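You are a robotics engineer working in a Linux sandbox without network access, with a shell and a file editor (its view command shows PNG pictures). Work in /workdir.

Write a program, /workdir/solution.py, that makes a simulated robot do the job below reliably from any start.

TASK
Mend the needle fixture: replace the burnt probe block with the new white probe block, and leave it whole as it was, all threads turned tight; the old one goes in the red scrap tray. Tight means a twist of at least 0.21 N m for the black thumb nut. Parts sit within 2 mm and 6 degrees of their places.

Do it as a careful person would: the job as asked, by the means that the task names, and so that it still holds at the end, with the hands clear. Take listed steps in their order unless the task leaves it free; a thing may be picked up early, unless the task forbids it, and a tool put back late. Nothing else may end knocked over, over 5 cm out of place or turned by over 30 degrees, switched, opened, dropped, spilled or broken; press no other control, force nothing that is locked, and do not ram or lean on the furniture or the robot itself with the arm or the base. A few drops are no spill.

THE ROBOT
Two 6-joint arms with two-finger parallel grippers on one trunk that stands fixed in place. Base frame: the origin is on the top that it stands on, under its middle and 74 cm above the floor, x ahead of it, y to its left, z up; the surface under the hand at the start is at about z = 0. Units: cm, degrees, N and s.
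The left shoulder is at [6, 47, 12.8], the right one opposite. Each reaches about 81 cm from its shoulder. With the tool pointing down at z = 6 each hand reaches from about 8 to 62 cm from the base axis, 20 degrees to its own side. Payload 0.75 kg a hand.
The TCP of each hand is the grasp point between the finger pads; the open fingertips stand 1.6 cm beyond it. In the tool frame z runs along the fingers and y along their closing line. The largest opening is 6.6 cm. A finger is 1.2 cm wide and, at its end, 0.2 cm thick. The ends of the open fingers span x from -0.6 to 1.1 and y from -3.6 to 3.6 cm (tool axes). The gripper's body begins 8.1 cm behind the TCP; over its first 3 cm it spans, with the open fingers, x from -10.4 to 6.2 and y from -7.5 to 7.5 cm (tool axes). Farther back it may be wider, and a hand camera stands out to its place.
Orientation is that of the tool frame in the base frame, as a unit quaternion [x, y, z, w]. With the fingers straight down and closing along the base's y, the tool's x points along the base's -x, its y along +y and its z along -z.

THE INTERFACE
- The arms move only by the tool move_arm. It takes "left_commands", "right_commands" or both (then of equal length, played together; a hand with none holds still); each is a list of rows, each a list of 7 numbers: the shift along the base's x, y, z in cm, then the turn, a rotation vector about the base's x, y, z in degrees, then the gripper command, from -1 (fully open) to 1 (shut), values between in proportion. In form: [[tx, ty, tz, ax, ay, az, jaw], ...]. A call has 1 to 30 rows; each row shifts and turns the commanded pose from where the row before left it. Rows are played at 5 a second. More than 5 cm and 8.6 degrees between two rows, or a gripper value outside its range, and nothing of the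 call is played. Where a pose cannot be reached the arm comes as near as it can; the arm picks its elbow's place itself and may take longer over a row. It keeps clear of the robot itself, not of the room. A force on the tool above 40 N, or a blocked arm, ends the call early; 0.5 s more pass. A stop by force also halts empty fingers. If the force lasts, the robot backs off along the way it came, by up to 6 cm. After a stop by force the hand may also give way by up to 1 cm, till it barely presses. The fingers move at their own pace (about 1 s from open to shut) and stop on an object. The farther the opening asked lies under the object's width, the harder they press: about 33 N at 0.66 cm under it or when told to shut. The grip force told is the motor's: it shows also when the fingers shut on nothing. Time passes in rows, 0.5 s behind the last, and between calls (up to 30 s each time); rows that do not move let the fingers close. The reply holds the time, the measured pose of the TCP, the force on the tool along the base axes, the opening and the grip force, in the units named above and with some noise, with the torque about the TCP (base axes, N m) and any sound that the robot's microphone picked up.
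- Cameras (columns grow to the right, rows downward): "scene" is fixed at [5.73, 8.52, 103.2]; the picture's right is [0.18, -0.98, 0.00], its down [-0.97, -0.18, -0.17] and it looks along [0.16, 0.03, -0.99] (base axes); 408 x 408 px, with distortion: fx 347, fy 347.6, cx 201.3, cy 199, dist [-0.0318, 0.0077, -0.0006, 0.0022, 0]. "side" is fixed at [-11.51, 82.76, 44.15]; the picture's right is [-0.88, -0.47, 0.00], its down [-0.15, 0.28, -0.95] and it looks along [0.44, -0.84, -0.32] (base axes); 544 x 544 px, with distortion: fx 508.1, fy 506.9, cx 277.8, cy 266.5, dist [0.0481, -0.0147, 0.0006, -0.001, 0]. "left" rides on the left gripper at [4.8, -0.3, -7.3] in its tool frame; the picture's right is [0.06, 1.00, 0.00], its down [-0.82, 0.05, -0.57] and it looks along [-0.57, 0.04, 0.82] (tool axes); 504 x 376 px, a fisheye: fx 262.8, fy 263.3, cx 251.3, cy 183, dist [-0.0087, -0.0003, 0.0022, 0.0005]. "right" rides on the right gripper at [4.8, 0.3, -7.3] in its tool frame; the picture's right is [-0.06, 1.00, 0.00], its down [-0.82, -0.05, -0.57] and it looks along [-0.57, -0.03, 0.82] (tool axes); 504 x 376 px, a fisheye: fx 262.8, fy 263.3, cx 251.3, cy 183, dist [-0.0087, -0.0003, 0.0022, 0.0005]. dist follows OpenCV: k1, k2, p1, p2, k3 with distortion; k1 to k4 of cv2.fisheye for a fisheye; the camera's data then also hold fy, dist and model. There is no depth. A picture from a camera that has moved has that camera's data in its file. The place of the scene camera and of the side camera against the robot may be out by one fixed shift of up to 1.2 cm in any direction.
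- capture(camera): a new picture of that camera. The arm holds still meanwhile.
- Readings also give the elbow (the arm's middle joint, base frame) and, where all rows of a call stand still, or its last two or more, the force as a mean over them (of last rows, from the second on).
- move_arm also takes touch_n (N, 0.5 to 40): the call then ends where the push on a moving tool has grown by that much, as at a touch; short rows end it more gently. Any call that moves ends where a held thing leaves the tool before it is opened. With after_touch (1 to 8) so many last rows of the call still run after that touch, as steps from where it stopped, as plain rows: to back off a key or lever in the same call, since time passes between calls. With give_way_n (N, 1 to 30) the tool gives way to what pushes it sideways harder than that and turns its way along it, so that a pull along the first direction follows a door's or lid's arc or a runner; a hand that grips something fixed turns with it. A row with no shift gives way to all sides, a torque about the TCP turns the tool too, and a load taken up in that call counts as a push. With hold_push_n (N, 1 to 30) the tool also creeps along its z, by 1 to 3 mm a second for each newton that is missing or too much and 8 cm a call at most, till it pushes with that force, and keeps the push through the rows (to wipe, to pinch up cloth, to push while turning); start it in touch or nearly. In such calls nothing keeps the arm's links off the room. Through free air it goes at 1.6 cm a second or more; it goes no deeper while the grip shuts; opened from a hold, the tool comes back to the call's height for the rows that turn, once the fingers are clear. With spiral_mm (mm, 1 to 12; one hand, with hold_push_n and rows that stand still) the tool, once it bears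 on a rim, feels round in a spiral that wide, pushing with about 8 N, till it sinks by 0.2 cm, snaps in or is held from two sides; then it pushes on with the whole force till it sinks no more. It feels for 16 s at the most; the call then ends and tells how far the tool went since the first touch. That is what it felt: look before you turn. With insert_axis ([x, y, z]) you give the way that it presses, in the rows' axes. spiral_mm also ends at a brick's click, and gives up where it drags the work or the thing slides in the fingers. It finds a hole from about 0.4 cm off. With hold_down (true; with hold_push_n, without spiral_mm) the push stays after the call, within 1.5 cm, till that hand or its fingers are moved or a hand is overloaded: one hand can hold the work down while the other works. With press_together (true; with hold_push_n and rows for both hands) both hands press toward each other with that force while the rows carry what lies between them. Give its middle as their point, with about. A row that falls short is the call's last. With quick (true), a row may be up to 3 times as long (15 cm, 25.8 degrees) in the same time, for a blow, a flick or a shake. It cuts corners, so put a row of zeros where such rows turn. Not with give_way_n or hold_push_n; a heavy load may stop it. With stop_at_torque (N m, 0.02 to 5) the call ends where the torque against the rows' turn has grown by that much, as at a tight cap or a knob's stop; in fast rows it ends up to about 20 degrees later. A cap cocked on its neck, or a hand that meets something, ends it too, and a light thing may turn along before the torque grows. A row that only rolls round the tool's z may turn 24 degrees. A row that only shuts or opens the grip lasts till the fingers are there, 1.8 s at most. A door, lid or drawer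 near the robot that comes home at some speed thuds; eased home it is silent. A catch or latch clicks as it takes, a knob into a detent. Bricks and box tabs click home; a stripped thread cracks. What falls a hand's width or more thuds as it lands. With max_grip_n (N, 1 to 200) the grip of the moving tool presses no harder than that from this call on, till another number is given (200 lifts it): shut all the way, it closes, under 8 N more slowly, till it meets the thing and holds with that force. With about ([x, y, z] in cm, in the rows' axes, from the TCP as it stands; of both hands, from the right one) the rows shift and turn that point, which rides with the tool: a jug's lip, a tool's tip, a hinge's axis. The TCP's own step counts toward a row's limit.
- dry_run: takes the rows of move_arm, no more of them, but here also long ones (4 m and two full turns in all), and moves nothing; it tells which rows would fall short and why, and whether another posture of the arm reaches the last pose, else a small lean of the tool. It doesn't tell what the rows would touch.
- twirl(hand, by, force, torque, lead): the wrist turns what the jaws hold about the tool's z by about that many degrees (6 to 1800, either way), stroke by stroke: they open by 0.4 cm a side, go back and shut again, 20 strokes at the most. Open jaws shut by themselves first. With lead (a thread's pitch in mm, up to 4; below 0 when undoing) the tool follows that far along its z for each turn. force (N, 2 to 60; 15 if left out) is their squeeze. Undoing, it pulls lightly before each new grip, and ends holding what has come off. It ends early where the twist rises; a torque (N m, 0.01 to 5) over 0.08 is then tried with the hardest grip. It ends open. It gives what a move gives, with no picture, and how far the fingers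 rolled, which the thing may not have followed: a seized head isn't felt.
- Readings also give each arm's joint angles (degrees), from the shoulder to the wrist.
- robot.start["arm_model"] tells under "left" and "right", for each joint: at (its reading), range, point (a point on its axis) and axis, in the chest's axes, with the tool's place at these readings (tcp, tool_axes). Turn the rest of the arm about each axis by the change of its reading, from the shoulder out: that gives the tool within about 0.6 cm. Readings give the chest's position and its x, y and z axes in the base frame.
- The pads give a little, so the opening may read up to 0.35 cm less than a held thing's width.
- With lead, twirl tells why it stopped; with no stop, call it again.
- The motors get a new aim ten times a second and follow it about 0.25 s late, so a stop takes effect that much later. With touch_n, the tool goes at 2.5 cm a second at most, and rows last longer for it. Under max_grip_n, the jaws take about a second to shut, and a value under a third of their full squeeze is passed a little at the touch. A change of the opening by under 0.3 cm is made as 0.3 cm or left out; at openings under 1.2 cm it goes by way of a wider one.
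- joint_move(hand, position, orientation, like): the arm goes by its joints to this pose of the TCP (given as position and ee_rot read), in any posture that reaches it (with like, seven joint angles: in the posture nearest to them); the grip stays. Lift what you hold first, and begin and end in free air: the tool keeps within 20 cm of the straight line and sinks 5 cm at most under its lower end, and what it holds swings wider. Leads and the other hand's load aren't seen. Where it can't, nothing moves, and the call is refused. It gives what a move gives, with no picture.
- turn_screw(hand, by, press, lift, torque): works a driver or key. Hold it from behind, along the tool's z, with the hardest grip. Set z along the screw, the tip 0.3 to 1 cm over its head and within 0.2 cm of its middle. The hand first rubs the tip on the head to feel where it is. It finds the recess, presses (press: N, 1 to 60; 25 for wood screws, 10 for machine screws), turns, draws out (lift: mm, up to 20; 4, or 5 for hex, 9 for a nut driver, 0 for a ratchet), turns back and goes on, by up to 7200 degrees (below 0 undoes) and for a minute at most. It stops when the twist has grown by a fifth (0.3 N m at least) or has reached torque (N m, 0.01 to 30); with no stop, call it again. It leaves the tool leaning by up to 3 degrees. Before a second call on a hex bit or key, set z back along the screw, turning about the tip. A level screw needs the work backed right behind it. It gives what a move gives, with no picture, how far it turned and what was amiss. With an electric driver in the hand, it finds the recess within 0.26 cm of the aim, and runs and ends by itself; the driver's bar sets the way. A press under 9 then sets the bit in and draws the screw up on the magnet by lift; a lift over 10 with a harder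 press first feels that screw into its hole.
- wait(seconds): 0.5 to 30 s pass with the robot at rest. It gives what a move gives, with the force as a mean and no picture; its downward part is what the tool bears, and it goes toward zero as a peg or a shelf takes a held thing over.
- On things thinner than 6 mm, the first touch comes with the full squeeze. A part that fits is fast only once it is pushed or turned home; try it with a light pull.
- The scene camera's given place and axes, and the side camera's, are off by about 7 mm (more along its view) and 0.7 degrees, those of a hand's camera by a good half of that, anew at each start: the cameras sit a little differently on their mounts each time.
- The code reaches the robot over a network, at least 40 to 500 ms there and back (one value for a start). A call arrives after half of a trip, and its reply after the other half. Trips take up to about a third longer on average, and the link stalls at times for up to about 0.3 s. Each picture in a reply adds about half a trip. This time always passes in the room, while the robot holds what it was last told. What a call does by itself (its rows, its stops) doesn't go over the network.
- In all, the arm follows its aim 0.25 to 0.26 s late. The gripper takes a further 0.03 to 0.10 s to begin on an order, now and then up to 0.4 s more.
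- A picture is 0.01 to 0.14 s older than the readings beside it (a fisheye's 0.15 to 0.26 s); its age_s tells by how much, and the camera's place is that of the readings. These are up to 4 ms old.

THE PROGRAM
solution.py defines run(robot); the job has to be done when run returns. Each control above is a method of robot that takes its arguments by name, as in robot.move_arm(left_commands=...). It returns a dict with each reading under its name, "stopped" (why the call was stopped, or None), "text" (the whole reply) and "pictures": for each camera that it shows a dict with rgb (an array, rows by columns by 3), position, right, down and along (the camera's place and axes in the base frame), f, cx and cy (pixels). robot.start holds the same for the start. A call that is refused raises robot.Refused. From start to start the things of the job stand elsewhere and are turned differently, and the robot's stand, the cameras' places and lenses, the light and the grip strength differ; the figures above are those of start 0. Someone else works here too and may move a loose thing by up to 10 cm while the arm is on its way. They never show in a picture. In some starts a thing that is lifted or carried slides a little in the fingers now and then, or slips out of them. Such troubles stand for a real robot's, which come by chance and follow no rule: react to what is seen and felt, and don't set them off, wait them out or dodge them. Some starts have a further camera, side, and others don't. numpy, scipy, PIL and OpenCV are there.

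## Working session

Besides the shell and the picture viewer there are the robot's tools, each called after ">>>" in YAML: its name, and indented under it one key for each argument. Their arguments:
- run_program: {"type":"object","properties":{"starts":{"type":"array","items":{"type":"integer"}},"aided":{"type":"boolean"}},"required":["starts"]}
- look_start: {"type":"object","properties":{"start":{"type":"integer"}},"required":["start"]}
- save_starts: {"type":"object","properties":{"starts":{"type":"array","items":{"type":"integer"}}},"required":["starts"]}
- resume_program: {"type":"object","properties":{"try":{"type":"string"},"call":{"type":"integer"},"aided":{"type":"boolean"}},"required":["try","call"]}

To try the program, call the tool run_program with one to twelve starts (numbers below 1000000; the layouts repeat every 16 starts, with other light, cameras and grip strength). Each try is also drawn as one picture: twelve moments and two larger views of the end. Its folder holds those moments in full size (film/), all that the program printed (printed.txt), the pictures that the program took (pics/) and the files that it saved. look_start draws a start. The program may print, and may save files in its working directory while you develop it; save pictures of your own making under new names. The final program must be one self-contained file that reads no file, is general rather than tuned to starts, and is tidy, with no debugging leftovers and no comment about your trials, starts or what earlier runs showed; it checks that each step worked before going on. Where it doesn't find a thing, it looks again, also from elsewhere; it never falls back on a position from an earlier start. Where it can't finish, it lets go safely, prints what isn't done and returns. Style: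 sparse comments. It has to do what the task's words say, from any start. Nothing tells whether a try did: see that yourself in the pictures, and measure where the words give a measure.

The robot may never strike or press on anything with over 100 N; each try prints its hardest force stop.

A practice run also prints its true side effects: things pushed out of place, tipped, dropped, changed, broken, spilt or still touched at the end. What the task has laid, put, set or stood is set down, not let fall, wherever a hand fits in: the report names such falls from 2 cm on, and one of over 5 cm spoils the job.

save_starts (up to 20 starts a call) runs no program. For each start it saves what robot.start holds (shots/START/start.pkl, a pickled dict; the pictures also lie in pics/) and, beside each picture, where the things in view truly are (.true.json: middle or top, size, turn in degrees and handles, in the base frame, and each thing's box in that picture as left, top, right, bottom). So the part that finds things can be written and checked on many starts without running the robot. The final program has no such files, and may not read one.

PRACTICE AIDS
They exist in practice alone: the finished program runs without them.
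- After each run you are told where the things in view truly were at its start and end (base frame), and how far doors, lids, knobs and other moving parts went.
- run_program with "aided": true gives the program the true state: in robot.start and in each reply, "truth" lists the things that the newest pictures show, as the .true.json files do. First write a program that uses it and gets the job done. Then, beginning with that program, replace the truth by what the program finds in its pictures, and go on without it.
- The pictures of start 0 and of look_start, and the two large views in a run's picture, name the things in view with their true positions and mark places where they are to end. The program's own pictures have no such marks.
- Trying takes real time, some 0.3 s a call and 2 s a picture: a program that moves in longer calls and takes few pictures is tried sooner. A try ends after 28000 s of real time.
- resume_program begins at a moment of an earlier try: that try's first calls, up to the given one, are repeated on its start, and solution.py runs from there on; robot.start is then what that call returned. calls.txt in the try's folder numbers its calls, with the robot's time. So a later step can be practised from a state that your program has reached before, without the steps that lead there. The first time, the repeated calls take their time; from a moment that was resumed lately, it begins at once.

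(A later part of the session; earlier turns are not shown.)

```bash
cd /workdir && cat dev/arm.py
```

```text
# how far each joint's command has to lead before friction lets it move
SLACK = np.radians([0.12, 0.9, 0.25, 0.12, 0.17, 0.15])
FINE = np.radians([0.05, 0.15, 0.15, 0.2, 0.2, 0.25])
# bends the elbow and keeps the hand's pitch
DRAW_IN = np.array([0, -0.5, 1, 0, -0.5, 0])
OPENING = 6.6
ROLL = 160


class Snag(Exception):
    """A step went wrong and may be tried again."""


def read_pose(reply, hand):
    return pose_of(Rot.from_quat(reply[hand + '_ee_rot']).as_matrix(), reply[hand + '_position'])


class Sight:
    """A hand camera's picture with its place and the fingers masked."""

    def __init__(self, arm):
        self.view = View(arm.link.capture(camera=arm.hand)['pictures'][arm.hand])
        self.mask = finger_mask(self.view, inv(arm.mount), arm.width)
        self.arm = arm

    @property
    def eye(self):
        return self.arm.pose @ self.arm.mount


class Arm:
    """One arm: keeps track of its commanded pose and of how far its readings lie from the truth."""

    def __init__(self, link, hand):
        self.link, self.hand = link, hand
        self.chain = Chain(link.start, hand)
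        self.shoulder = self.chain.point[0, :2]
        self.side, self.sense = np.sign(self.shoulder[1]), np.sign(self.chain.axis[5, 2])
        self.bias, self.cov, self.anchor = np.zeros(6), None, None
        read = read_pose(link.start, hand)
        plumb = downward(read[:3, 3], 0)
        self.aim = self.chain.solve(pose_of(rot(0.7 * gap(plumb, read)[3:]) @ plumb[:3, :3], read[:3, 3]), self.joints)
        self.lead, self.slack, self.way = self.aim - self.joints, SLACK, np.zeros(6)
        self.doubt = np.array([np.diag(np.square([0.02, 0.35 * s])) for s in SLACK])
        self.jaw, self.least_bend = -1.0, np.radians(29)
        self.mount = self.given_mount = inv(read) @ View(link.start['pictures'][hand]).given
        self.held = self.in_hand = None
        self.barred = []

    @property
    def joints(self):
        seed = np.radians(self.link.last[self.hand + '_joint angles'])[self.chain.keep]
        return self.chain.solve(read_pose(self.link.last, self.hand), seed)

    @property
    def pose(self):
        return self.chain.forward(self.joints + self.bias)

    @property
    def width(self):
        return self.link.last[self.hand + '_width']

    @property
    def force(self):
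        return np.array(self.link.last[self.hand + '_contact_force'])

    @property
    def twist(self):
        return self.link.last[self.hand + '_ft_torque'][2]

    @property
    def wrist(self):
        return self.sense * np.degrees(self.aim[5])

    def grips(self, part):
        return abs(self.width - part.width()) < 0.35

    def distance(self, p):
        return np.linalg.norm(p[..., :2] - self.shoulder, axis=-1)

    def bearing(self, p):
        return np.arctan2(p[..., 1] - self.shoulder[1], p[..., 0] - self.shoulder[0])

    def roll(self, T):
        return wrap(heading(T) - self.bearing(T[:3, 3]))

    def facing(self, p, roll=0):
        return downward(p, self.bearing(np.asarray(p)) + np.radians(roll))

    @staticmethod
    def span(z):
        """How far from the shoulder the hand works well, pointing down at this height."""
        return np.sqrt(59.5 ** 2 - (np.minimum(z, 40) + 7.65) ** 2)

    def reaches(self, p):
        return (self.distance(p) < self.span(p[..., 2])) & (self.distance(p) > 16) & (np.abs(self.bearing(p)) < 2.3)

    def gets_to(self, p):
        """Whether the hand reaches this place on the table with the arm clear of the camera mast."""
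        way = p[:2] - self.shoulder
        nearest = self.shoulder + np.clip(-self.shoulder @ way / (way @ way), 0, 1) * way
        return self.reaches(p + 7 * Z) and np.linalg.norm(nearest) > 8

    def cramp(self, p):
        """By how much a place is so near that the upper arm would lean out over the side of its base."""
        aside = np.maximum(np.abs(np.sin(self.bearing(p))), 0.1)
        upright = 5.8 + np.sqrt(30 ** 2 - (23.2 - np.clip(p[..., 2], 0, 40)) ** 2)
        return np.maximum(upright - 6 / aside - self.distance(p), 0)

    def eased(self, T, most=4.0, rise=0.0):
        """The pose moved away from the shoulder, so that the upper arm stays clear of a wall beside it."""
        p = T[:3, 3]
        return flat(*(p[:2] - self.shoulder) * min(self.cramp(p + rise * Z), most) / self.distance(p), 0, 0) @ T

    def within_reach(self, T):
        T, d = T.copy(), self.distance(T[:3, 3])
        T[:2, 3] = self.shoulder + (T[:2, 3] - self.shoulder) * np.clip(d, 15.5, self.span(T[2, 3]) + 0.5) / d
        return T

    def send(self, rows, **options):
        """Plays rows of shift, turn and jaw; tells whether a rising twist ended them."""
        rows = [[float(x) for x in row] for row in rows]
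        for i in range(0, len(rows), 30):
            reply = self.link.move_arm(**{self.hand + '_commands': rows[i:i + 30]}, **options)
            if reply['stopped']:
                self.aim, self.way = self.joints, np.zeros(6)
                if 'torque grew' not in reply['stopped']:
                    raise Snag(reply['stopped'])
                return True
            if 'out of reach' in reply['text']:
                self.aim, self.way = self.joints + self.lead, np.zeros(6)
                self.least_bend += np.radians(3)
                raise Snag(f'the {self.hand} arm fell short')
        return False

    def line(self, goal, step):
        """Poses from here to the goal, turning the way round that the wrist allows."""
        here = self.pose
        now = self.sense * (self.joints[5] + self.bias[5])
        spin = self.roll(goal) - now + self.bearing(goal[:3, 3]) - self.bearing(here[:3, 3])
        spin += wrap(heading(goal) - heading(here) - spin)
        tilt = rotvec(goal[:3, :3] @ (rot([0, 0, spin]) @ here[:3, :3]).T)
        shift = goal[:3, 3] - here[:3, 3]
        n = max(2, int(np.ceil(max(np.linalg.norm(shift) / step, np.degrees(abs(spin) + np.linalg.norm(tilt)) / 7.5))))
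        return [pose_of(rot(tilt * s) @ rot([0, 0, spin * s]) @ here[:3, :3], here[:3, 3] + shift * s)
                for s in np.arange(1, n + 1) / n]

    def follow(self, path, free=True, width=None):
        start = self.joints
        q, aim, way, rows = start, self.aim, self.way, [] if width is None else [self.set_jaw(width)]
        for k, T in enumerate(path):
            ahead = self.chain.solve(self.within_reach(T), q + self.bias) - self.bias
            way = np.where(np.abs(ahead - q) * len(path) > FINE, np.sign(ahead - q), way)
            q = ahead
            new = q + self.lead + (way if k else (way + self.way) / 2) * self.slack
            new += max(self.least_bend - new[2], 0) * DRAW_IN
            new = np.clip(new, *(self.chain.range.T + [[0.03], [-0.03]]))
            d = gap(self.chain.forward(new), self.chain.forward(aim))
            d[3:] = np.degrees(d[3:])
            m = int(max(np.linalg.norm(d[:3]) / 4.9, np.linalg.norm(d[3:]) / 8.5)) + 1
            rows += [[*(d / m), self.jaw]] * m
            aim = new
        self.send(rows + [[0] * 6 + [self.jaw]])
        self.aim, self.way = aim, way
        if self.held and not self.grips(self.held):
            raise Snag(f'the {self.held.name} has slipped out of the fingers')
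        if free:
            self.adapt(np.abs(self.joints - start)[1:3].sum())

    def adapt(self, travel):
        """Kalman update, joint by joint, of the command's steady lead and of the friction's slack."""
        self.doubt += np.diag([np.radians(0.12) ** 2 + (0.012 * travel) ** 2, np.radians(0.015) ** 2])
        H = np.c_[np.ones(6), self.way]
        PH = np.einsum('jab,jb->ja', self.doubt, H)
        K = PH / ((H * PH).sum(1) + np.radians(0.18) ** 2)[:, None]
        miss = self.aim - self.joints - self.lead - self.way * self.slack
        self.lead, self.slack = self.lead + K[:, 0] * miss, np.clip(self.slack + K[:, 1] * miss, 0.4 * SLACK, 2 * SLACK)
        self.doubt -= K[:, :, None] * PH[:, None]

    def move(self, goal, step=2.5, free=True, width=None):
        self.follow(self.line(goal, step), free, width)

    def settle(self, goal, off=0.08, rise=0.2, turn=0.8, tries=5):
        for _ in range(tries):
            e = gap(goal, self.pose)
            if np.hypot(*e[:2]) < off and abs(e[2]) < rise and np.degrees(np.linalg.norm(e[3:])) < turn:
                break
            self.move(goal, 1.2)
            if self.force[2] > 12 and self.pose[2, 3] > goal[2, 3] + 0.3:
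                self.barred.append(goal)
                raise Snag('the hand has come down on something')

    def draw_up(self, start, by, pull):
        """Rises from a pose in short steps; comes back where it takes more than this pull, and tells if it got up."""
        for rise in np.linspace(0, by, int(by / 0.91) + 2)[1:]:
            self.move(raised(start, rise), 0.45)
            note('lift', dg(gap(self.pose, start)), self.force)
            if self.force[2] < -pull:
                self.move(start, 0.45, False)
                return False
        return True

    def set_jaw(self, width):
        self.jaw = float(np.clip(1 - 2 * width / OPENING, -1, 1))
        return [0] * 6 + [self.jaw]

    def relax(self):
        """Takes the strain against friction off the shoulder and the elbow."""
        aim = self.aim.copy()
        aim[1:3] -= self.way[1:3] * self.slack[1:3]
        d = gap(self.chain.forward(aim), self.chain.forward(self.aim))
        self.aim, self.way = aim, self.way * [1, 0, 0, 1, 1, 1]
        self.send([[*d[:3], *np.degrees(d[3:]), self.jaw]])

    def grip(self, width, **options):
        self.send([self.set_jaw(width)] * 2, **options)

    def stroke(self, to, width=None, step=23, **options):
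        """Sets the fingers, then turns the last joint alone to an angle, anticlockwise from above."""
        angle = (to - self.wrist) * self.sense
        n = max(1, int(np.ceil(abs(angle) / step)))
        rows = [] if width is None else [self.set_jaw(width)]
        rows += [[0, 0, 0, *(self.chain.jacobian(self.aim)[1][3:, 5] * angle / n), self.jaw]] * n
        stopped = self.send(rows, **options)
        if not stopped:
            self.aim[5] += np.radians(angle)
        return stopped

    def calibrate(self, view):
        """Finds the camera's true place on the hand from the fingers' edges; tells whether they were seen."""
        T0, shape = inv(self.given_mount), finger_shape(self.width)
        sigma = np.r_[[0.35] * 3, [np.radians(0.25)] * 3]
        starts = [best_shifts(view, shape, T0 @ flat(0, 0, dz, 0), reach=24, keep=1)[0] for dz in (-0.5, 0, 0.5)]
        fits = [fit(view, shape, T0, sigma, pivot=self.given_mount[:3, 3], start=s) for s in starts]
        f = max(fits, key=lambda f: f.count)
        self.mount = inv(f.pose)
        note('calibrate', f.count, f.share)
        return f.share > 0.7

    def learn(self, seen, still):
        """Kalman update of the joint offsets from a sight of the fixture, which stands level on the table."""
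        q = self.joints
        T, J = self.chain.jacobian(q + self.bias)
        fixture = T @ self.mount @ seen
        place = np.array([*fixture[:2, 3], yaw_of(fixture)])
        if self.cov is None:
            spread = np.radians([1.5, 1.2, 1.5, 3, 3, 4])
            self.cov, self.anchor = np.diag(np.square(np.r_[np.zeros(6), 1.5, 1.5, np.radians(2)])), place
            self.cov[:6, :6] = np.linalg.inv(np.diag(spread ** -2) + J[:3].T @ J[:3] / 0.6 ** 2)
        elif not still or np.abs(place - self.anchor)[:2].max() > 2 or abs(wrap(place[2] - self.anchor[2])) > 0.1:
            self.cov[6:, 6:] += np.diag(np.square([3, 3, 0.2]))
            self.anchor = place
        measured = flat(*self.anchor[:2], 0, self.anchor[2]) @ inv(seen) @ inv(self.mount)
        lever = T[:3, 3] - [*self.anchor[:2], 0]
        H = np.c_[J, -np.r_[X, 0, 0, 0], -np.r_[Y, 0, 0, 0], -np.r_[np.cross(Z, lever), Z]]
        noise = np.diag(np.square(np.r_[[0.12] * 3, np.radians([0.3] * 3)]))
        self.update(H, gap(measured, T), noise)
        note('learn', dg(gap(measured, T)))

    def agree(self, anchor, cov):
        """Takes in where the other arm has the fixture."""
        miss = anchor - self.anchor
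        self.update(np.eye(9)[6:], np.r_[miss[:2], wrap(miss[2])], cov)

    def update(self, H, miss, noise):
        K = self.cov @ H.T @ np.linalg.inv(H @ self.cov @ H.T + noise)
        self.cov = self.cov - K @ H @ self.cov
        self.bias, self.anchor = self.bias + (K @ miss)[:6], self.anchor + (K @ miss)[6:]
```

```bash
cd /workdir && cat dev/vis.py && cat dev/parts.py
```

```text
class View:
    """A picture with its lens."""

    def __init__(self, pic):
        self.rgb = np.asarray(pic['rgb'], np.float32)
        self.soft = cv2.GaussianBlur(self.rgb, (0, 0), 0.6)
        self.f = np.array([pic['f'], pic.get('fy', pic['f'])])
        self.c = np.array([pic['cx'], pic['cy']])
        self.k = np.r_[pic.get('dist', []), np.zeros(5)]
        self.fisheye = pic.get('model') == 'fisheye'
        axes = np.array([pic['right'], pic['down'], pic['along']]).T
        self.given = pose_of(Rot.from_matrix(axes).as_matrix(), pic['position'])
        self.size = np.array(self.rgb.shape[1::-1])

    def project(self, P):
        xy, z, k = P[..., :2], P[..., 2], self.k
        if self.fisheye:
            r = np.maximum(np.linalg.norm(xy, axis=-1), 1e-9)
            a = np.arctan2(r, z)
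            s = a * a
            uv = xy * (a * (1 + s * (k[0] + s * (k[1] + s * (k[2] + s * k[3])))) / r)[..., None]
        else:
            x, y = np.moveaxis(np.clip(xy / np.maximum(z, 1e-3)[..., None], -1.5, 1.5), -1, 0)
            s = x * x + y * y
            g = 1 + s * (k[0] + s * (k[1] + s * k[4]))
            uv = np.stack([x * g + 2 * k[2] * x * y + k[3] * (s + 2 * x * x),
                           y * g + 2 * k[3] * x * y + k[2] * (s + 2 * y * y)], -1)
        return uv * self.f + self.c

    def inside(self, uv, margin=3):
        ok = np.all((uv > margin) & (uv < self.size - 1 - margin), -1)
        if self.fisheye:
            ok &= np.linalg.norm(uv - self.c, axis=-1) < 1.0 * self.f[0]
        return ok

    def sample(self, uv, image=None):
        image = self.soft if image is None else image
        m = uv.reshape(-1, uv.shape[-2], 2).astype(np.float32)
        out = cv2.remap(image, m, None, cv2.INTER_CUBIC, borderMode=cv2.BORDER_REPLICATE)
        return out.reshape(uv.shape[:-1] + image.shape[2:])


# the way the colour changes on stepping onto a face; ANY takes every step
STEPS = np.array([[0, 0, 0], [-1, 2, -1], [1, 1, -2], [-1, 0, 1], [-1, -1, -1], [1, 1, 1], [2, -1, -1]], float)
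STEPS[1:] /= np.linalg.norm(STEPS[1:], axis=1)[:, None]
ANY, GREEN, YELLOW, BLUE, DARK, LIGHT, RED = range(7)
X, Y, Z = np.eye(3)


class Shape:
    """Points on the edges of a part, and the boxes that hide what lies behind it."""

    def __init__(self):
        self.rows, self.boxes = [], []

    def points(self, P, T, inward, face, kind, hidden=None, weight=1.0):
        """`face` must look at the camera and `hidden` away from it for the edge to count."""
        n = len(P)
        cols = [P, T, inward, face, np.zeros(3) if hidden is None else hidden, [kind], [weight]]
        self.rows.append(np.hstack([np.broadcast_to(c, (n, np.shape(c)[-1])) for c in cols]))

    def line(self, a, b, inward, face, kind, hidden=None, weight=1.0, pitch=0.3, trim=0.15):
        a, b = np.array(a, float), np.array(b, float)
        length = np.linalg.norm(b - a)
        s = np.linspace(trim, length - trim, max(2, int(round(length / pitch))))
        self.points(a + s[:, None] * (b - a) / length, (b - a) / length, inward, face, kind, hidden, weight)

    def frame(self, x, y, z, half_x, half_y, kind, hole=False, crease=None, **more):
        for n, t, h, w in ((X, Y, half_x, half_y), (Y, X, half_y, half_x)):
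            for s in (-1, 1):
                mid = np.array([x, y, z]) + s * h * n
                out = -s * n if hole else s * n
                ends = mid - w * t, mid + w * t
                if crease is None:
                    self.line(*ends, -out, Z, kind, **more)
                else:
                    self.line(*ends, -out, Z, kind, hidden=out, **more)
                    self.line(*ends, -out, out - 0.15 * Z, crease, **dict(more, weight=0.5))

    def belt(self, x, y, z, half_x, half_y, inward, kind, slant=0.0, **more):
        for n, t, h, w in ((X, Y, half_x, half_y), (Y, X, half_y, half_x)):
            for s in (-1, 1):
                mid = np.array([x, y, z]) + s * h * n
                self.line(mid - w * t, mid + w * t, inward, s * n - slant * Z, kind, **more)

    def uprights(self, x, y, z0, z1, half_x, half_y, kind, **more):
        for sx in (-1, 1):
            for sy in (-1, 1):
                ends = [[x + sx * half_x, y + sy * half_y, z] for z in (z0, z1)]
                self.line(*ends, -sy * Y, sx * X, kind, hidden=sy * Y, **more)
                self.line(*ends, -sx * X, sy * Y, kind, hidden=sx * X, **more)

    def ring(self, x, y, z, radius, kind, side=0, count=32, weight=1.0):
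        """A level circle: side 1 counts where the wall is seen, -1 where it isn't."""
        a = np.arange(count) * 2 * np.pi / count
        out = np.c_[np.cos(a), np.sin(a), 0 * a]
        self.points([x, y, z] + radius * out, np.cross(Z, out), Z if side > 0 else -out,
                    out if side > 0 else Z, kind, out if side < 0 else None, weight)

    def box(self, x, y, z0, z1, half_x, half_y):
        self.boxes.append((np.array([x - half_x, y - half_y, z0]), np.array([x + half_x, y + half_y, z1])))

    def table(self):
        return np.vstack(self.rows)


def shaded(P, eye, boxes, pad=-0.03):
    """Which points have one of the boxes between them and the eye."""
    out = np.zeros(len(P), bool)
    d = eye - P
    d = np.where(np.abs(d) < 1e-9, 1e-9, d)
    for lo, hi in boxes:
        a, b = (lo - pad - P) / d, (hi + pad - P) / d
        near, far = np.minimum(a, b).max(1), np.maximum(a, b).min(1)
        out |= (far > np.maximum(near, 0)) & (near < 1)
    return out


def seen_edges(view, shape, T, mask=None, others=()):
    """The edge points in sight with the part at T (camera frame): rows, pixels and inward normals."""
    E = shape.table()
    eye = inv(T)[:3, 3]
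    ray = eye - E[:, :3]
    ray /= np.linalg.norm(ray, axis=1)[:, None]
    front = (ray * E[:, 9:12]).sum(1)
    E = E[(front >= 0) & ((ray * E[:, 12:15]).sum(1) <= 0)]
    E = E[~shaded(E[:, :3], eye, shape.boxes)]
    for other, pose in others:
        E = E[~shaded(apply(inv(pose) @ T, E[:, :3]), inv(pose)[:3, 3], other.boxes, 0.12)]
    uv = view.project(apply(T, E[:, :3]))
    ok = view.inside(uv)
    if mask is not None:
        at = np.clip(np.round(uv).astype(int), 0, view.size - 1)
        ok &= mask[at[:, 1], at[:, 0]] == 0
    E, uv = E[ok], uv[ok]
    t = view.project(apply(T, E[:, :3] + 0.01 * E[:, 3:6])) - uv
    n = np.c_[-t[:, 1], t[:, 0]] / np.maximum(np.linalg.norm(t, axis=1), 1e-9)[:, None]
    side = ((view.project(apply(T, E[:, :3] + 0.01 * E[:, 6:9])) - uv) * n).sum(1)
    return E, uv, n * np.where(side < 0, -1, 1)[:, None]


def find_steps(view, E, uv, n, reach):
    """Offset along the normal and strength of the likeliest colour step at each edge point."""
    s = np.arange(-reach - 1, reach + 1.01, 0.5)
    t = np.c_[n[:, 1], -n[:, 0]]
    line = uv[:, None] + s[None, :, None] * n[:, None]
    profile = sum(view.sample(line + k * t[:, None]) for k in (-1.2, 0, 1.2)) / 3
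    slope, s = profile[:, 2:] - profile[:, :-2], s[1:-1]
    kind = E[:, 15].astype(int)
    size = np.linalg.norm(slope, axis=2)
    signed = np.einsum('nsc,nc->ns', slope, STEPS[kind])
    g = np.where(kind[:, None] == ANY, size, signed)
    peak = (g[:, 1:-1] >= g[:, :-2]) & (g[:, 1:-1] > g[:, 2:])
    score = peak * np.sqrt(np.maximum(g[:, 1:-1], 0)) * np.exp(-0.5 * (s[1:-1] / reach) ** 2)
    i, r = score.argmax(1) + 1, np.arange(len(E))
    strength = np.where(score.max(1) > 0, g[r, i], 0)
    j = np.clip(i[:, None] + np.arange(-2, 3), 1, len(s) - 2)
    j = j[r, size[r[:, None], j].argmax(1)]
    crest = (size[r, j] >= size[r, j - 1]) & (size[r, j] >= size[r, j + 1])
    a, b, c = (np.where(crest, size[r, j + k], g[r, i + k]) for k in (-1, 0, 1))
    part = np.clip(0.5 * (a - c) / np.minimum(a - 2 * b + c, -1e-6), -0.5, 0.5)
    return s[np.where(crest, j, i)] + 0.5 * part, strength


def nudge(d, pivot):
    R = rot(d[3:])
    return pose_of(R, d[:3] + pivot - R @ pivot)


def edge_slopes(view, T, P, n, pivot):
    """How far the points move along their normals as the part shifts and turns about the pivot."""
    Q = apply(T, P)
    uv = view.project(Q)
    g = np.stack([((view.project(Q + 1e-3 * a) - uv) * n).sum(1) for a in T[:3, :3].T], 1) / 1e-3
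    return np.c_[g, np.cross(P - pivot, g)]


def fit(view, shape, T0, sigma, mask=None, others=(), reaches=(8, 5, 3, 2, 2), pivot=(0, 0, 0), start=None):
    """Pose of a part in the camera frame, from its edges; sigma says how far it may lie from T0."""
    pivot, prior = np.array(pivot, float), np.diag(1 / np.square(sigma))
    T = T0 if start is None else start
    share, count, H = 0, 0, prior
    for reach in reaches:
        E, uv, n = seen_edges(view, shape, T, mask, others)
        if len(E) < 8:
            return Fit(T, 0, 0, prior)
        offset, strength = find_steps(view, E, uv, n, reach)
        goal = uv + offset[:, None] * n
        trust = E[:, 16] * np.clip((strength - 2) / 6, 0, 1)
        for scale in np.maximum(0.5, reach * np.array([0.6, 0.4, 0.25, 0.2])):
            miss = ((goal - view.project(apply(T, E[:, :3]))) * n).sum(1)
            w = trust / (1 + (miss / scale) ** 2) ** 2 / (2 * scale) ** 2
            J = edge_slopes(view, T, E[:, :3], n, pivot)
            D = inv(T0) @ T
            off = np.r_[apply(D, pivot) - pivot, rotvec(D[:3, :3])]
            H = J.T @ (w[:, None] * J) + prior
            T = T @ nudge(np.linalg.solve(H, J.T @ (w * miss) - prior @ off), pivot)
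        good = (np.abs(miss) < 1) & (strength > 3)
        share, count = E[good, 16].sum() / E[:, 16].sum(), int(good.sum())
    return Fit(T, share, count, H)


class Fit:
    def __init__(self, pose, share, count, info):
        self.pose, self.share, self.count = pose, share, count
        self.spread = np.sqrt(np.diag(np.linalg.inv(info)))


def best_shifts(view, shape, T, mask=None, others=(), reach=30, keep=3):
    """Poses like T, moved across the view to where the part's edges meet colour steps."""
    E, uv, n = seen_edges(view, shape, T, mask, others)
    if len(E) < 8:
        return [T]
    blur = cv2.GaussianBlur(view.rgb, (0, 0), 2.0)
    gx, gy = (cv2.Sobel(blur, cv2.CV_32F, *d) / 8 for d in ((1, 0), (0, 1)))
    E, uv, n = (a[::max(1, len(E) // 200)] for a in (E, uv, n))
    Q = apply(T, E[:, :3])
    depth = np.median(np.linalg.norm(Q, axis=1))
    steps = np.arange(-reach, reach + 1, 2.0) * depth / view.f[0]
    shifts = np.stack(np.meshgrid(steps, steps, [0], indexing='ij'), -1).reshape(-1, 3) @ T[:3, :3].T
    at = view.project(Q[None] + shifts[:, None])
    slope = view.sample(at, gx) * n[:, :1] + view.sample(at, gy) * n[:, 1:]
    kind = E[:, 15].astype(int)
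    g = np.where(kind == ANY, 0.3 * np.linalg.norm(slope, axis=2), (slope * STEPS[kind]).sum(2))
    score = (np.tanh(g / 4) * view.inside(at)).sum(1).reshape(len(steps), -1).astype(np.float32)
    tops = np.flatnonzero(score == cv2.dilate(score, np.ones((5, 5))))
    tops = tops[np.argsort(-score.ravel()[tops])][:keep]
    return [pose_of(T[:3, :3], T[:3, 3] + shifts[i]) for i in tops]


def locate(view, shape, T0, sigma, mask=None, others=(), reach=30, pivot=(0, 0, 0)):
    starts = best_shifts(view, shape, T0, mask, others, reach)
    fits = [fit(view, shape, T0, sigma, mask, others, pivot=pivot, start=s) for s in starts + [T0]]
    return max(fits, key=lambda f: f.count * f.share)
# the ends of three edges of a finger, in the tool frame with the jaws shut
FINGER = np.array([[0.598, -0.007, 1.662], [-0.305, -0.006, 1.614], [-0.162, 0.011, 1.510],
                   [-2.433, 0.643, -4.751], [0.879, 0.247, 1.585], [1.778, 2.191, -2.902]])
STUD_X, STUD_TOP = 8.8, 7.0
BASE_TOP, POCKET_FLOOR = 3.0, 1.8
PLATE_HEIGHT, BLOCK_HEIGHT, NUT_HEIGHT, NUT_RADIUS, BORE = 2.6, 2.7, 1.5, 1.46, 0.425
NUT_SEAT = BASE_TOP + PLATE_HEIGHT
# the strip of the plate between its windows and its edge
RAIL_Y, RAIL_WIDTH = 1.85, 1.6


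def finger_shape(width):
    s = Shape()
    for k in (-1, 1):
        W = (FINGER + [0, width / 2, 0]) * [1, k, 1]
        s.line(W[0], W[1], k * Y, np.zeros(3), DARK, pitch=0.08, trim=0.12)
        s.line(W[2], W[3], k * Y, np.zeros(3), DARK, pitch=0.15)
        s.line(W[4], W[5], -X, np.zeros(3), DARK, pitch=0.12)
    return s


def finger_mask(view, T, width):
    mask = np.zeros(view.rgb.shape[:2], np.uint8)
    root = [[-3.3, 0.9, -7], [-1, 8, -7], [2.5, 9, -5], [2.3, 2.4, -3.4]]
    outline = np.vstack([FINGER[[0, 1, 3]], root, FINGER[[5, 4]]])
    for k in (-1, 1):
        pts = (outline + [0, width / 2, 0]) * [1, k, 1]
        P = np.vstack([np.linspace(a, b, 12) for a, b in zip(pts, np.roll(pts, -1, 0))])
        cv2.fillPoly(mask, [np.round(view.project(apply(T, P))).astype(np.int32)], 1)
    return cv2.dilate(mask, np.ones((7, 7), np.uint8))


def add_plate(s, z, bores=(-1, 1)):
    top, under = z + PLATE_HEIGHT, z + 1.7
    s.frame(0, 0, top, 10, 2.7, GREEN, crease=ANY)
    s.uprights(0, 0, z, top, 10, 2.7, GREEN)
    for x in (-5, 0, 5):
        s.frame(x, 0, top, 1.54, 0.99, LIGHT, hole=True)
    for k in bores:
        s.ring(k * STUD_X, 0, top, BORE, DARK, count=16)
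    for k in (-1, 1):
        s.line([k * 10, -2.7, z], [k * 10, 2.7, z], Z, k * X, GREEN)
        s.line([-7.6, k * 2.7, under], [7.6, k * 2.7, under], Z, k * Y, GREEN)
        for j in (-1, 1):
            s.line([j * 7.6, k * 2.7, z], [j * 10, k * 2.7, z], Z, k * Y, GREEN)
        s.box(k * STUD_X, 0, z, top, 1.2, 2.7)
    s.box(0, 0, under, top, 10, 2.7)
    return s


def nut_shape():
    s = Shape()
    s.ring(0, 0, NUT_HEIGHT, NUT_RADIUS, DARK, -1, count=48)
    s.ring(0, 0, 0.54, NUT_RADIUS, DARK, 1, count=48)
    s.ring(0, 0, NUT_HEIGHT, BORE, DARK, count=20)
    s.box(0, 0, 0.55, NUT_HEIGHT, 1.0, 1.0)
    return s


def block_shape():
    s = Shape()
    s.frame(0, 0, BLOCK_HEIGHT, 1.8, 1.3, ANY, crease=ANY, pitch=0.15)
    s.uprights(0, 0, 0, BLOCK_HEIGHT, 1.8, 1.3, ANY, pitch=0.2)
    s.belt(0, 0, 0, 1.8, 1.3, Z, ANY, pitch=0.15)
    s.box(0, 0, 0, BLOCK_HEIGHT, 1.8, 1.3)
    s.box(0, 0, BLOCK_HEIGHT, 4.1, 1.4, 0.75)
    return s


def tray_shape():
    s = Shape()
    for n, t, h, w in ((X, Y, 6.5, 5), (Y, X, 5, 6.5)):
        for out in (-n, n):
            rim, foot, wall = h * out + 2.8 * Z, (h - 0.2) * out, out - 0.07 * Z
            s.line(rim - w * t, rim + w * t, -out, Z, RED, hidden=wall, trim=1)
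            s.line(foot - w * t, foot + w * t, Z, wall, RED, trim=1.2)
    return s


def fixture_shape(plate, loose=False):
    """The fixture with or without its plate; a loose plate only hides things."""
    s = Shape()
    s.frame(0, 0, BASE_TOP, 11, 5.2, ANY)
    s.belt(0, 0, POCKET_FLOOR, 11, 5.2, -Z, BLUE, 0.1)
    s.belt(0, 0, 0, 11, 5.2, Z, BLUE, 0.1, weight=0.3)
    s.frame(0, -4.18, BASE_TOP, 4.57, 0.53, YELLOW)
    s.box(0, 0, 0, BASE_TOP, 11, 5.2)
    for k in (-1, 1):
        for j in (-1, 1):
            s.ring(k * 9.98, j * 4.29, 3.28, 0.12, DARK, count=8)
        if plate:
            s.box(k * STUD_X, 0, NUT_SEAT + 0.3, 8.0, 1.3, 1.3)
        else:
            s.frame(k * 5, 0, 4.49, 1.8, 1.3, YELLOW if k > 0 else BLUE, crease=ANY)
            s.box(k * 5, 0, BASE_TOP, 4.49, 1.8, 1.3)
            s.box(k * 5, 0, 4.5, 5.9, 1.3, 0.75)
            s.box(k * STUD_X, 0, BASE_TOP, STUD_TOP, 0.3, 0.3)
    if not plate:
        s.box(0, 0, BASE_TOP, 4.5, 1.8, 1.3)
        s.box(0, 0, 4.5, 5.9, 1.3, 0.75)
    elif loose:
        s.box(0, 0, BASE_TOP, NUT_SEAT, 10.15, 2.85)
    else:
        add_plate(s, BASE_TOP, ())
    return s
```

```bash
cd /workdir && cat tmp/ca2.py tmp/ca3.py; grep -n "calibrate" dev/*.py; sed -n 1,260p dev/job.py
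```

```text
import sys,pickle,importlib,glob,time
sys.path.insert(0,'/workdir/tmp')
S=importlib.import_module(sys.argv[1])
import numpy as np
np.set_printoptions(precision=2,suppress=True,linewidth=200)
L=pickle.load(open('runs/056_start283/log.pkl','rb'))
st=L[0][2]
class K: start=st; last=st
arm=S.Arm(K,'left'); v=S.View(st['pictures']['left'])
t=time.time(); print(arm.calibrate(v),time.time()-t, S.gap(arm.mount,arm.given_mount)*[1,1,1,57,57,57], arm.given_mount[:3,3],arm.width)
T0, shape = S.inv(arm.given_mount), S.finger_shape(arm.width)
sigma = np.r_[[0.35] * 3, [np.radians(0.25)] * 3]
for reach in (24,40):
  for dz in (-1.5,-1,-.5,0,.5,1,1.5):
    for s in S.best_shifts(v, shape, T0 @ S.flat(0, 0, dz, 0), reach=reach, keep=2):
        f=S.fit(v, shape, T0, sigma, pivot=arm.given_mount[:3, 3], start=s)
        print(reach,dz,f.count,round(f.share,2),S.gap(S.inv(f.pose),arm.given_mount)*[1,1,1,57,57,57])
print('----')
s3=pickle.load(open('shots/3/start.pkl','rb'))
class K3: start=s3; last=s3
a3=S.Arm(K3,'left'); a3.calibrate(v)
print(a3.given_mount.round(3)); print(arm.given_mount.round(3)); print(a3.mount.round(3)); print(S.gap(a3.mount,arm.given_mount)*[1,1,1,57,57,57], a3.width, arm.width, v.f, v.c, v.k)
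f=S.fit(v, shape, T0, sigma, pivot=arm.given_mount[:3, 3], start=S.inv(a3.mount)); print(f.count,f.share,S.gap(S.inv(f.pose),arm.given_mount)*[1,1,1,57,57,57])
for h in ('left','right'):
  print(h)
  for k in range(0,10):
    s=pickle.load(open(f'shots/{k}/start.pkl','rb'))
    class K3: start=s; last=s
    a=S.Arm(K3,h); a.calibrate(S.View(s['pictures'][h]))
    print(k,a.given_mount[:3,3],S.rotvec(a.given_mount[:3,:3]@a3.given_mount[:3,:3].T)*57,S.gap(a.mount,a.given_mount)*[1,1,1,57,57,57])
import sys,pickle,importlib,glob,time,os
sys.path.insert(0,'/workdir/tmp')
S=importlib.import_module(sys.argv[1])
import numpy as np
np.set_printoptions(precision=2,suppress=True,linewidth=200)
L=pickle.load(open('runs/056_start283/log.pkl','rb'))
last=None
for n,k,o in L[:8]:
    if 'left_position' in o: last=o
    if 'left' in o.get('pictures',{}): print(n,(S.inv(S.read_pose(last,'left'))@S.View(o['pictures']['left']).given)[:3,3])
starts={}
if os.path.exists('tmp/starts.pkl'): starts=pickle.load(open('tmp/starts.pkl','rb'))
for f in sorted(glob.glob('shots/*/start.pkl')):
    n=int(f.split('/')[1])
    if n not in starts: starts[n]=pickle.load(open(f,'rb'))
for f in sorted(glob.glob('runs/*/log.pkl')):
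    n=int(f.split('start')[1].split('/')[0])
    if n in starts: continue
    try: o=pickle.load(open(f,'rb'))[0][2]
    except Exception as e: continue
    if o.get('time_s',1)<0.5 and 'left' in o.get('pictures',{}): starts[n]=o
for s in starts.values(): s['pictures']={h:s['pictures'][h] for h in ('left','right')}
pickle.dump(starts,open('tmp/starts.pkl','wb'))
rows=[]
for n,s in starts.items():
    for h in ('left','right'):
        class K: start=s; last=s
        a=S.Arm(K,h); ok=a.calibrate(S.View(s['pictures'][h]))
        rows.append([n,h=='left',ok,*a.given_mount[:3,3],*a.mount[:3,3]])
R=np.array(rows,float); print(len(R)); 
R[:,4]*=np.where(R[:,1],-1,1); R[:,7]*=np.where(R[:,1],-1,1)
print(np.percentile(R[:,3:],[0,1,5,50,95,99,100],axis=0)); print(R[R[:,2]==0]); d=np.linalg.norm(R[:,3:6]-[4.78,.28,-7.26],axis=1); print(R[np.argsort(-d)[:6]])
dev/arm.py:229:    def calibrate(self, view):
dev/arm.py:237:        note('calibrate', f.count, f.share)
dev/e3.py:19:            f = a.calibrate(View(robot.start['pictures'][a.hand])); print('cal', f.count, f.share)
dev/e5.py:22:            f = a.calibrate(View(robot.start['pictures'][a.hand])); print('cal', f.count, f.share)
dev/e8.py:24:            f = a.calibrate(View(robot.start['pictures'][a.hand])); print('cal', f.count, f.share)
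dev/e9.py:41:            f = a.calibrate(View(robot.start['pictures'][a.hand])); print('cal', f.count, f.share)
dev/job.py:220:            if not arm.calibrate(view) and not arm.calibrate(self.look_from([24, arm.side * 30, 17]).view):
TRAVEL = 0.75
# twists as read, which takes in up to 0.09 N m of the wrist's friction
TIGHT, FIRM = 0.32, 0.36
MAST_BERTH = 16
WASHED_OUT = 235
WORKPLACE, NEAREST, FARTHEST = np.array([22, 0]), -4, 44


class Stuck(Exception):
    """The job can't be finished."""


class Part:
    """A part that is 'seated' in the fixture, 'held', 'lying' about, 'lost' or 'scrapped'."""

    def __init__(self, name, shape, pattern, tint, seat, size, hold, across):
        """`size` is half its length, half its width and its height; it is gripped `hold` above its foot."""
        self.name, self.shape, self.pattern, self.tint, self.seat = name, shape, pattern, tint, seat
        self.size, self.hold, self.across = np.array(size), hold, across
        self.round = size[0] == size[1]
        self.state, self.pose, self.home = 'seated', None, None
        self.turn = self.aside = 0.0
        self.measured = self.fallen = False

    def gripped(self, turn, aside):
        """The part as gripped another way: with the hand turned or, for the plate, aside on one of its rails."""
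        other = copy.copy(self)
        other.turn, other.aside = turn, aside
        return other

    def hand_pose(self, rise=0.0):
        return downward([0, self.aside, self.hold + rise], self.turn)

    def endwise(self):
        return not self.round and abs(np.sin(self.turn)) > 0.5

    def width(self):
        """The opening that the fingers read when they grip it."""
        return RAIL_WIDTH if self.aside else self.across + 2 * (self.size[0] - self.size[1]) * self.endwise()

    def gape(self):
        return min(OPENING, self.width() + (1.2 if self.round or self.aside else 1.5))

    def box(self):
        return level(self.pose), *self.size[:2], self.pose[2, 3] + self.size @ np.abs(self.pose[2, :3])

    def outline(self):
        return np.array([[x, y, 0] for x in np.linspace(-1, 1, int(self.size[0]) + 1) for y in (-1, 1)]) * self.size

    def has_its_colour(self, view, T):
        a = turns(360, 15)
        ring = np.c_[np.cos(a), np.sin(a)]
        ring = ring if self.round else ring / np.abs(ring).max(1)[:, None]
        rim = np.c_[ring * (self.size[:2] - 0.25), np.full(len(a), NUT_HEIGHT if self.round else BLOCK_HEIGHT)]
        return self.tint(colours(view, view.project(apply(T, rim)))).mean() > 0.2


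def hand_points(width):
    """Points on the outside of the fingers and the gripper's body, in the tool frame; the +y side comes first."""
    w = width / 2
    finger = [[x, w + y, z] for x1, y, z in ((0.7, 0.3, 1.6), (1, 0.75, 0.5), (1.2, 1.2, -0.6), (1.5, 1.75, -1.5),
                                             (1.8, 2.3, -2.5), (2.4, 4.2, -4)) for x in (-x1, x1)]
    body = [[x, 7.5, -8.1] for x in (-10.4, -6, -2, 2, 6.2)] + [[x, y, -8.1] for x in (-10.4, 7.5) for y in (0, 3.7)]
    side = np.array(finger + body)
    return np.vstack([side, side * [1, -1, 1]])


def outside(P, box):
    """How far points lie beside and above an upright box."""
    pose, half_x, half_y, height = box
    Q = apply(inv(pose), P)
    return np.linalg.norm(np.maximum(np.abs(Q[..., :2]) - [half_x, half_y], 0), axis=-1), P[..., 2] - height


def room(P, boxes):
    """Least distance between the boxes and each set of points."""
    gaps = (outside(P, box) for box in boxes)
    return np.min([np.hypot(beside, np.maximum(above, 0)).min(-1) for beside, above in gaps], axis=0)


def perched(T):
    """Whether a part with this pose lies on something other than the table alone."""
    return T[2, 3] > 0.9 or lean(T) > 4


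def placed(points, spots, yaw):
    return spots[:, None] + points @ rot([0, 0, yaw]).T


class Job:
    def __init__(self, link):
        self.link = link
        self.arms = [Arm(link, hand) for hand in ('left', 'right')]
        self.arm = None
        top, pocket = flat(0, 0, BASE_TOP, 0), flat(0, 0, POCKET_FLOOR, 0)
        studs = [flat(x, 0, NUT_SEAT, 0) for x in (-STUD_X, STUD_X)]
        self.nuts = [Part('thumb nut', nut_shape(), NUT_PATTERN, black, stud, (1.5, 1.5, 1.6), 2.2, 2.87)
                     for stud in studs]
        self.plate = Part('guide plate', add_plate(Shape(), 0), PLATE_PATTERN, green, top, (10, 2.7, 2.6), 2.4, 5.35)
        self.old = Part('burnt block', block_shape(), BURNT_PATTERN, brown, pocket, (1.8, 1.3, 4.1), 3.3, 2.5)
        self.new = Part('white block', block_shape(), WHITE_PATTERN, cream, pocket, (1.8, 1.3, 4.1), 3.3, 2.5)
        self.new.state = 'lost'
        self.parts = self.nuts + [self.plate, self.old, self.new]
        self.fixture = self.tray = self.table = None
        self.scene_shift = np.zeros(3)
        self.undisturbed, self.loosened = set(), False

    # Moving about

    def obstacles(self, but=None):
        boxes = [(np.eye(4), 4.5, 4.5, 9), (np.eye(4), 2.5, 2.5, 100)]
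        if self.fixture is not None:
            boxes += [(level(self.fixture), 11, 5.2, 3.3), (level(self.fixture), 10.3, 2.7, 8)]
        if self.tray is not None and but != 'tray':
            boxes.append((self.tray, 6.5, 5, 4.5 if self.old.state == 'scrapped' else 2.8))
        return boxes + [part.box() for part in self.parts if part.state == 'lying' and part is not but]

    def clear_height(self, T):
        """The least height at which the hand and its load pass over everything at this place."""
        arm = self.arm
        points = hand_points(arm.width)
        if arm.held:
            points = np.vstack([points, apply(arm.in_hand, arm.held.outline())])
        P = apply(T, points)
        rises = [1.8 - P[:, 2].min()]
        for box in self.obstacles()[2:]:
            beside, above = outside(P, box)
            rises += list(1.0 - above[beside < 2])
        return T[2, 3] + max(rises)

    def travel(self, goal):
        """Goes to a pose over the things on the table and round the camera mast."""
        arm = self.arm
        goal, here = arm.within_reach(goal), arm.pose

        def outward(T):
            T = arm.eased(T, 20, max(12 - T[2, 3], 0))
            T[:2, 3] *= max(1, MAST_BERTH / np.linalg.norm(T[:2, 3]))
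            return T

        path = [here] + arm.line(goal, 2.5)
        if np.linalg.norm(gap(goal, here) * [1, 1, 0, 0, 0, 15]) > 5:
            path = [here] + stepped([here] + [outward(T) for T in path[1:]] + [goal])
        need = np.array([max(T[2, 3], self.clear_height(T)) for T in path])
        xy = np.array([T[:2, 3] for T in path])
        heights = (need - 1.5 * np.linalg.norm(xy[:, None] - xy, axis=2)).max(1)
        path = stepped([here] + [raised(T, z - T[2, 3]) for T, z in zip(path, heights)] + [goal])
        if path:
            arm.follow(path)

    def viewpoint(self, T):
        """The pose moved clear of the camera mast and of the things on the table."""
        T = self.arm.eased(T)
        away = np.arctan2(T[1, 3], T[0, 3])
        while room(apply(T, hand_points(self.arm.width)), self.obstacles()[:2]) < 3:
            T = flat(0.4 * np.cos(away), 0.4 * np.sin(away), 0, 0) @ T
        return raised(T, max(self.clear_height(T) - T[2, 3], 0))

    def look_from(self, p, roll=0):
        self.travel(self.viewpoint(self.arm.facing(p, roll)))
        return Sight(self.arm)

    def park(self):
        if self.arm:
            self.travel(self.arm.facing([28, self.arm.side * 43, 17]))
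        self.arm = None

    def use(self, arm):
        if self.arm not in (None, arm):
            self.park()
        self.arm = arm
        return arm

    def nearest(self, T):
        return min(self.arms, key=lambda arm: arm.distance(T[:3, 3]))

    # Looking

    def scene(self):
        """Takes the hands out of the way and looks from above."""
        self.park()
        view = View(self.link.capture(camera='scene')['pictures']['scene'])
        return view, flat(*self.scene_shift, 0) @ view.given

    def scene_search(self, part):
        view, eye = self.scene()
        if np.median(view.rgb) > WASHED_OUT:
            return []
        bare = BareTable(view, eye)
        found = search(view, eye, part.pattern, WORKPLACE, 42, keep=8)
        found = [(T, score, bare.around(T[:3, 3], 4.5)) for T, score in found]
        found = [f for f in found if part is self.plate or (f[2] > 0.3 and not self.taken(f[0], part))]
        return [f[0] for f in sorted(found, key=lambda f: -f[1] - 0.5 * f[2])]

    def sweep(self, pattern):
        """Yields what the hands' cameras find of a pattern, all over the table."""
        for roll in (0, 90, -90):
            for x, y in ((24, 9), (24, 27), (10, 21), (24, -9), (24, -27), (10, -21)):
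                self.use(self.nearest(flat(x, y, 0, 0)))
                sight = self.look_from([x, y, 17], roll)
                found = search(sight.view, sight.eye, pattern, np.array([x, y]), 17, sight.mask)
                note('sweep', x, y, roll, [(T[:2, 3], score) for T, score in found])
                yield from (T for T, score in found if score > 0.45)

    def spot(self, pattern, name, picture):
        found = search(*picture, pattern, WORKPLACE, 42)
        pose = found[0][0] if found and found[0][1] > 0.5 else next(self.sweep(pattern), None)
        if pose is None:
            raise Snag(f'the {name} is not to be seen')
        return pose

    def taken(self, T, part):
        """Whether something else is known to stand at this place."""
        return any(outside(T[:3, 3], box)[0] < 0.3 for box in self.obstacles(part))

    def survey(self):
        for arm in self.arms:
            self.use(arm)
            view = View(self.link.start['pictures'][arm.hand])
            if not arm.calibrate(view) and not arm.calibrate(self.look_from([24, arm.side * 30, 17]).view):
                raise Snag(f'the {arm.hand} camera does not show the fingers')
        view, eye = self.scene()
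        self.fixture = self.spot(SHUT_PATTERN, 'fixture', (view, eye))
        self.tray = self.spot(TRAY_PATTERN, 'scrap tray', (view, eye))
        from_above = self.fixture
        for arm in sorted(self.arms, key=lambda arm: -arm.distance(self.fixture[:3, 3])):
            self.use(arm)
            self.study_fixture()
        beliefs = [(arm.anchor, arm.cov[6:, 6:]) for arm in self.arms]
        if np.hypot(*(beliefs[0][0] - beliefs[1][0])[:2]) < 4:
            for arm, belief in zip(self.arms, beliefs[::-1]):
                arm.agree(*belief)
            self.fixture = flat(*self.arm.anchor[:2], 0, self.arm.anchor[2])
        shift = np.r_[self.fixture[:2, 3] - from_above[:2, 3], 0]
        if np.linalg.norm(shift) < 4:
            self.scene_shift = self.scene_shift + shift
            self.tray, eye = flat(*shift, 0) @ self.tray, flat(*shift, 0) @ eye
        self.table = BareTable(view, eye)
        note('survey', self.fixture, self.tray, self.scene_shift)

    def study_fixture(self):
        """Looks at the fixture from a few places, which also shows how the arm's readings are off."""
        arm, seen = self.arm, 0
        for back, z, roll in ((3, 16, 0), (10, 12, 25), (6, 19, -30), (0, 14, 70)):
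            p = self.fixture[:3, 3]
            way = arm.bearing(p)
            seen += self.see_fixture(self.look_from([p[0] - back * np.cos(way), p[1] - back * np.sin(way), z], roll))
            if seen == 2:
                return
        if not seen:
            self.fixture = self.alike(self.spot(self.fixture_patterns()[0], 'fixture', self.scene()))
            self.use(arm)
            raise Snag('the fixture was not where it was expected')

    def fixture_patterns(self):
        return {'seated': [SHUT_PATTERN], 'lost': [OPEN_PATTERN, SHUT_PATTERN]}.get(self.plate.state, [OPEN_PATTERN])

    def occluders(self, sight):
        arm = sight.arm
        return [(arm.held.shape, inv(arm.mount) @ arm.in_hand)] if arm.held else []
```

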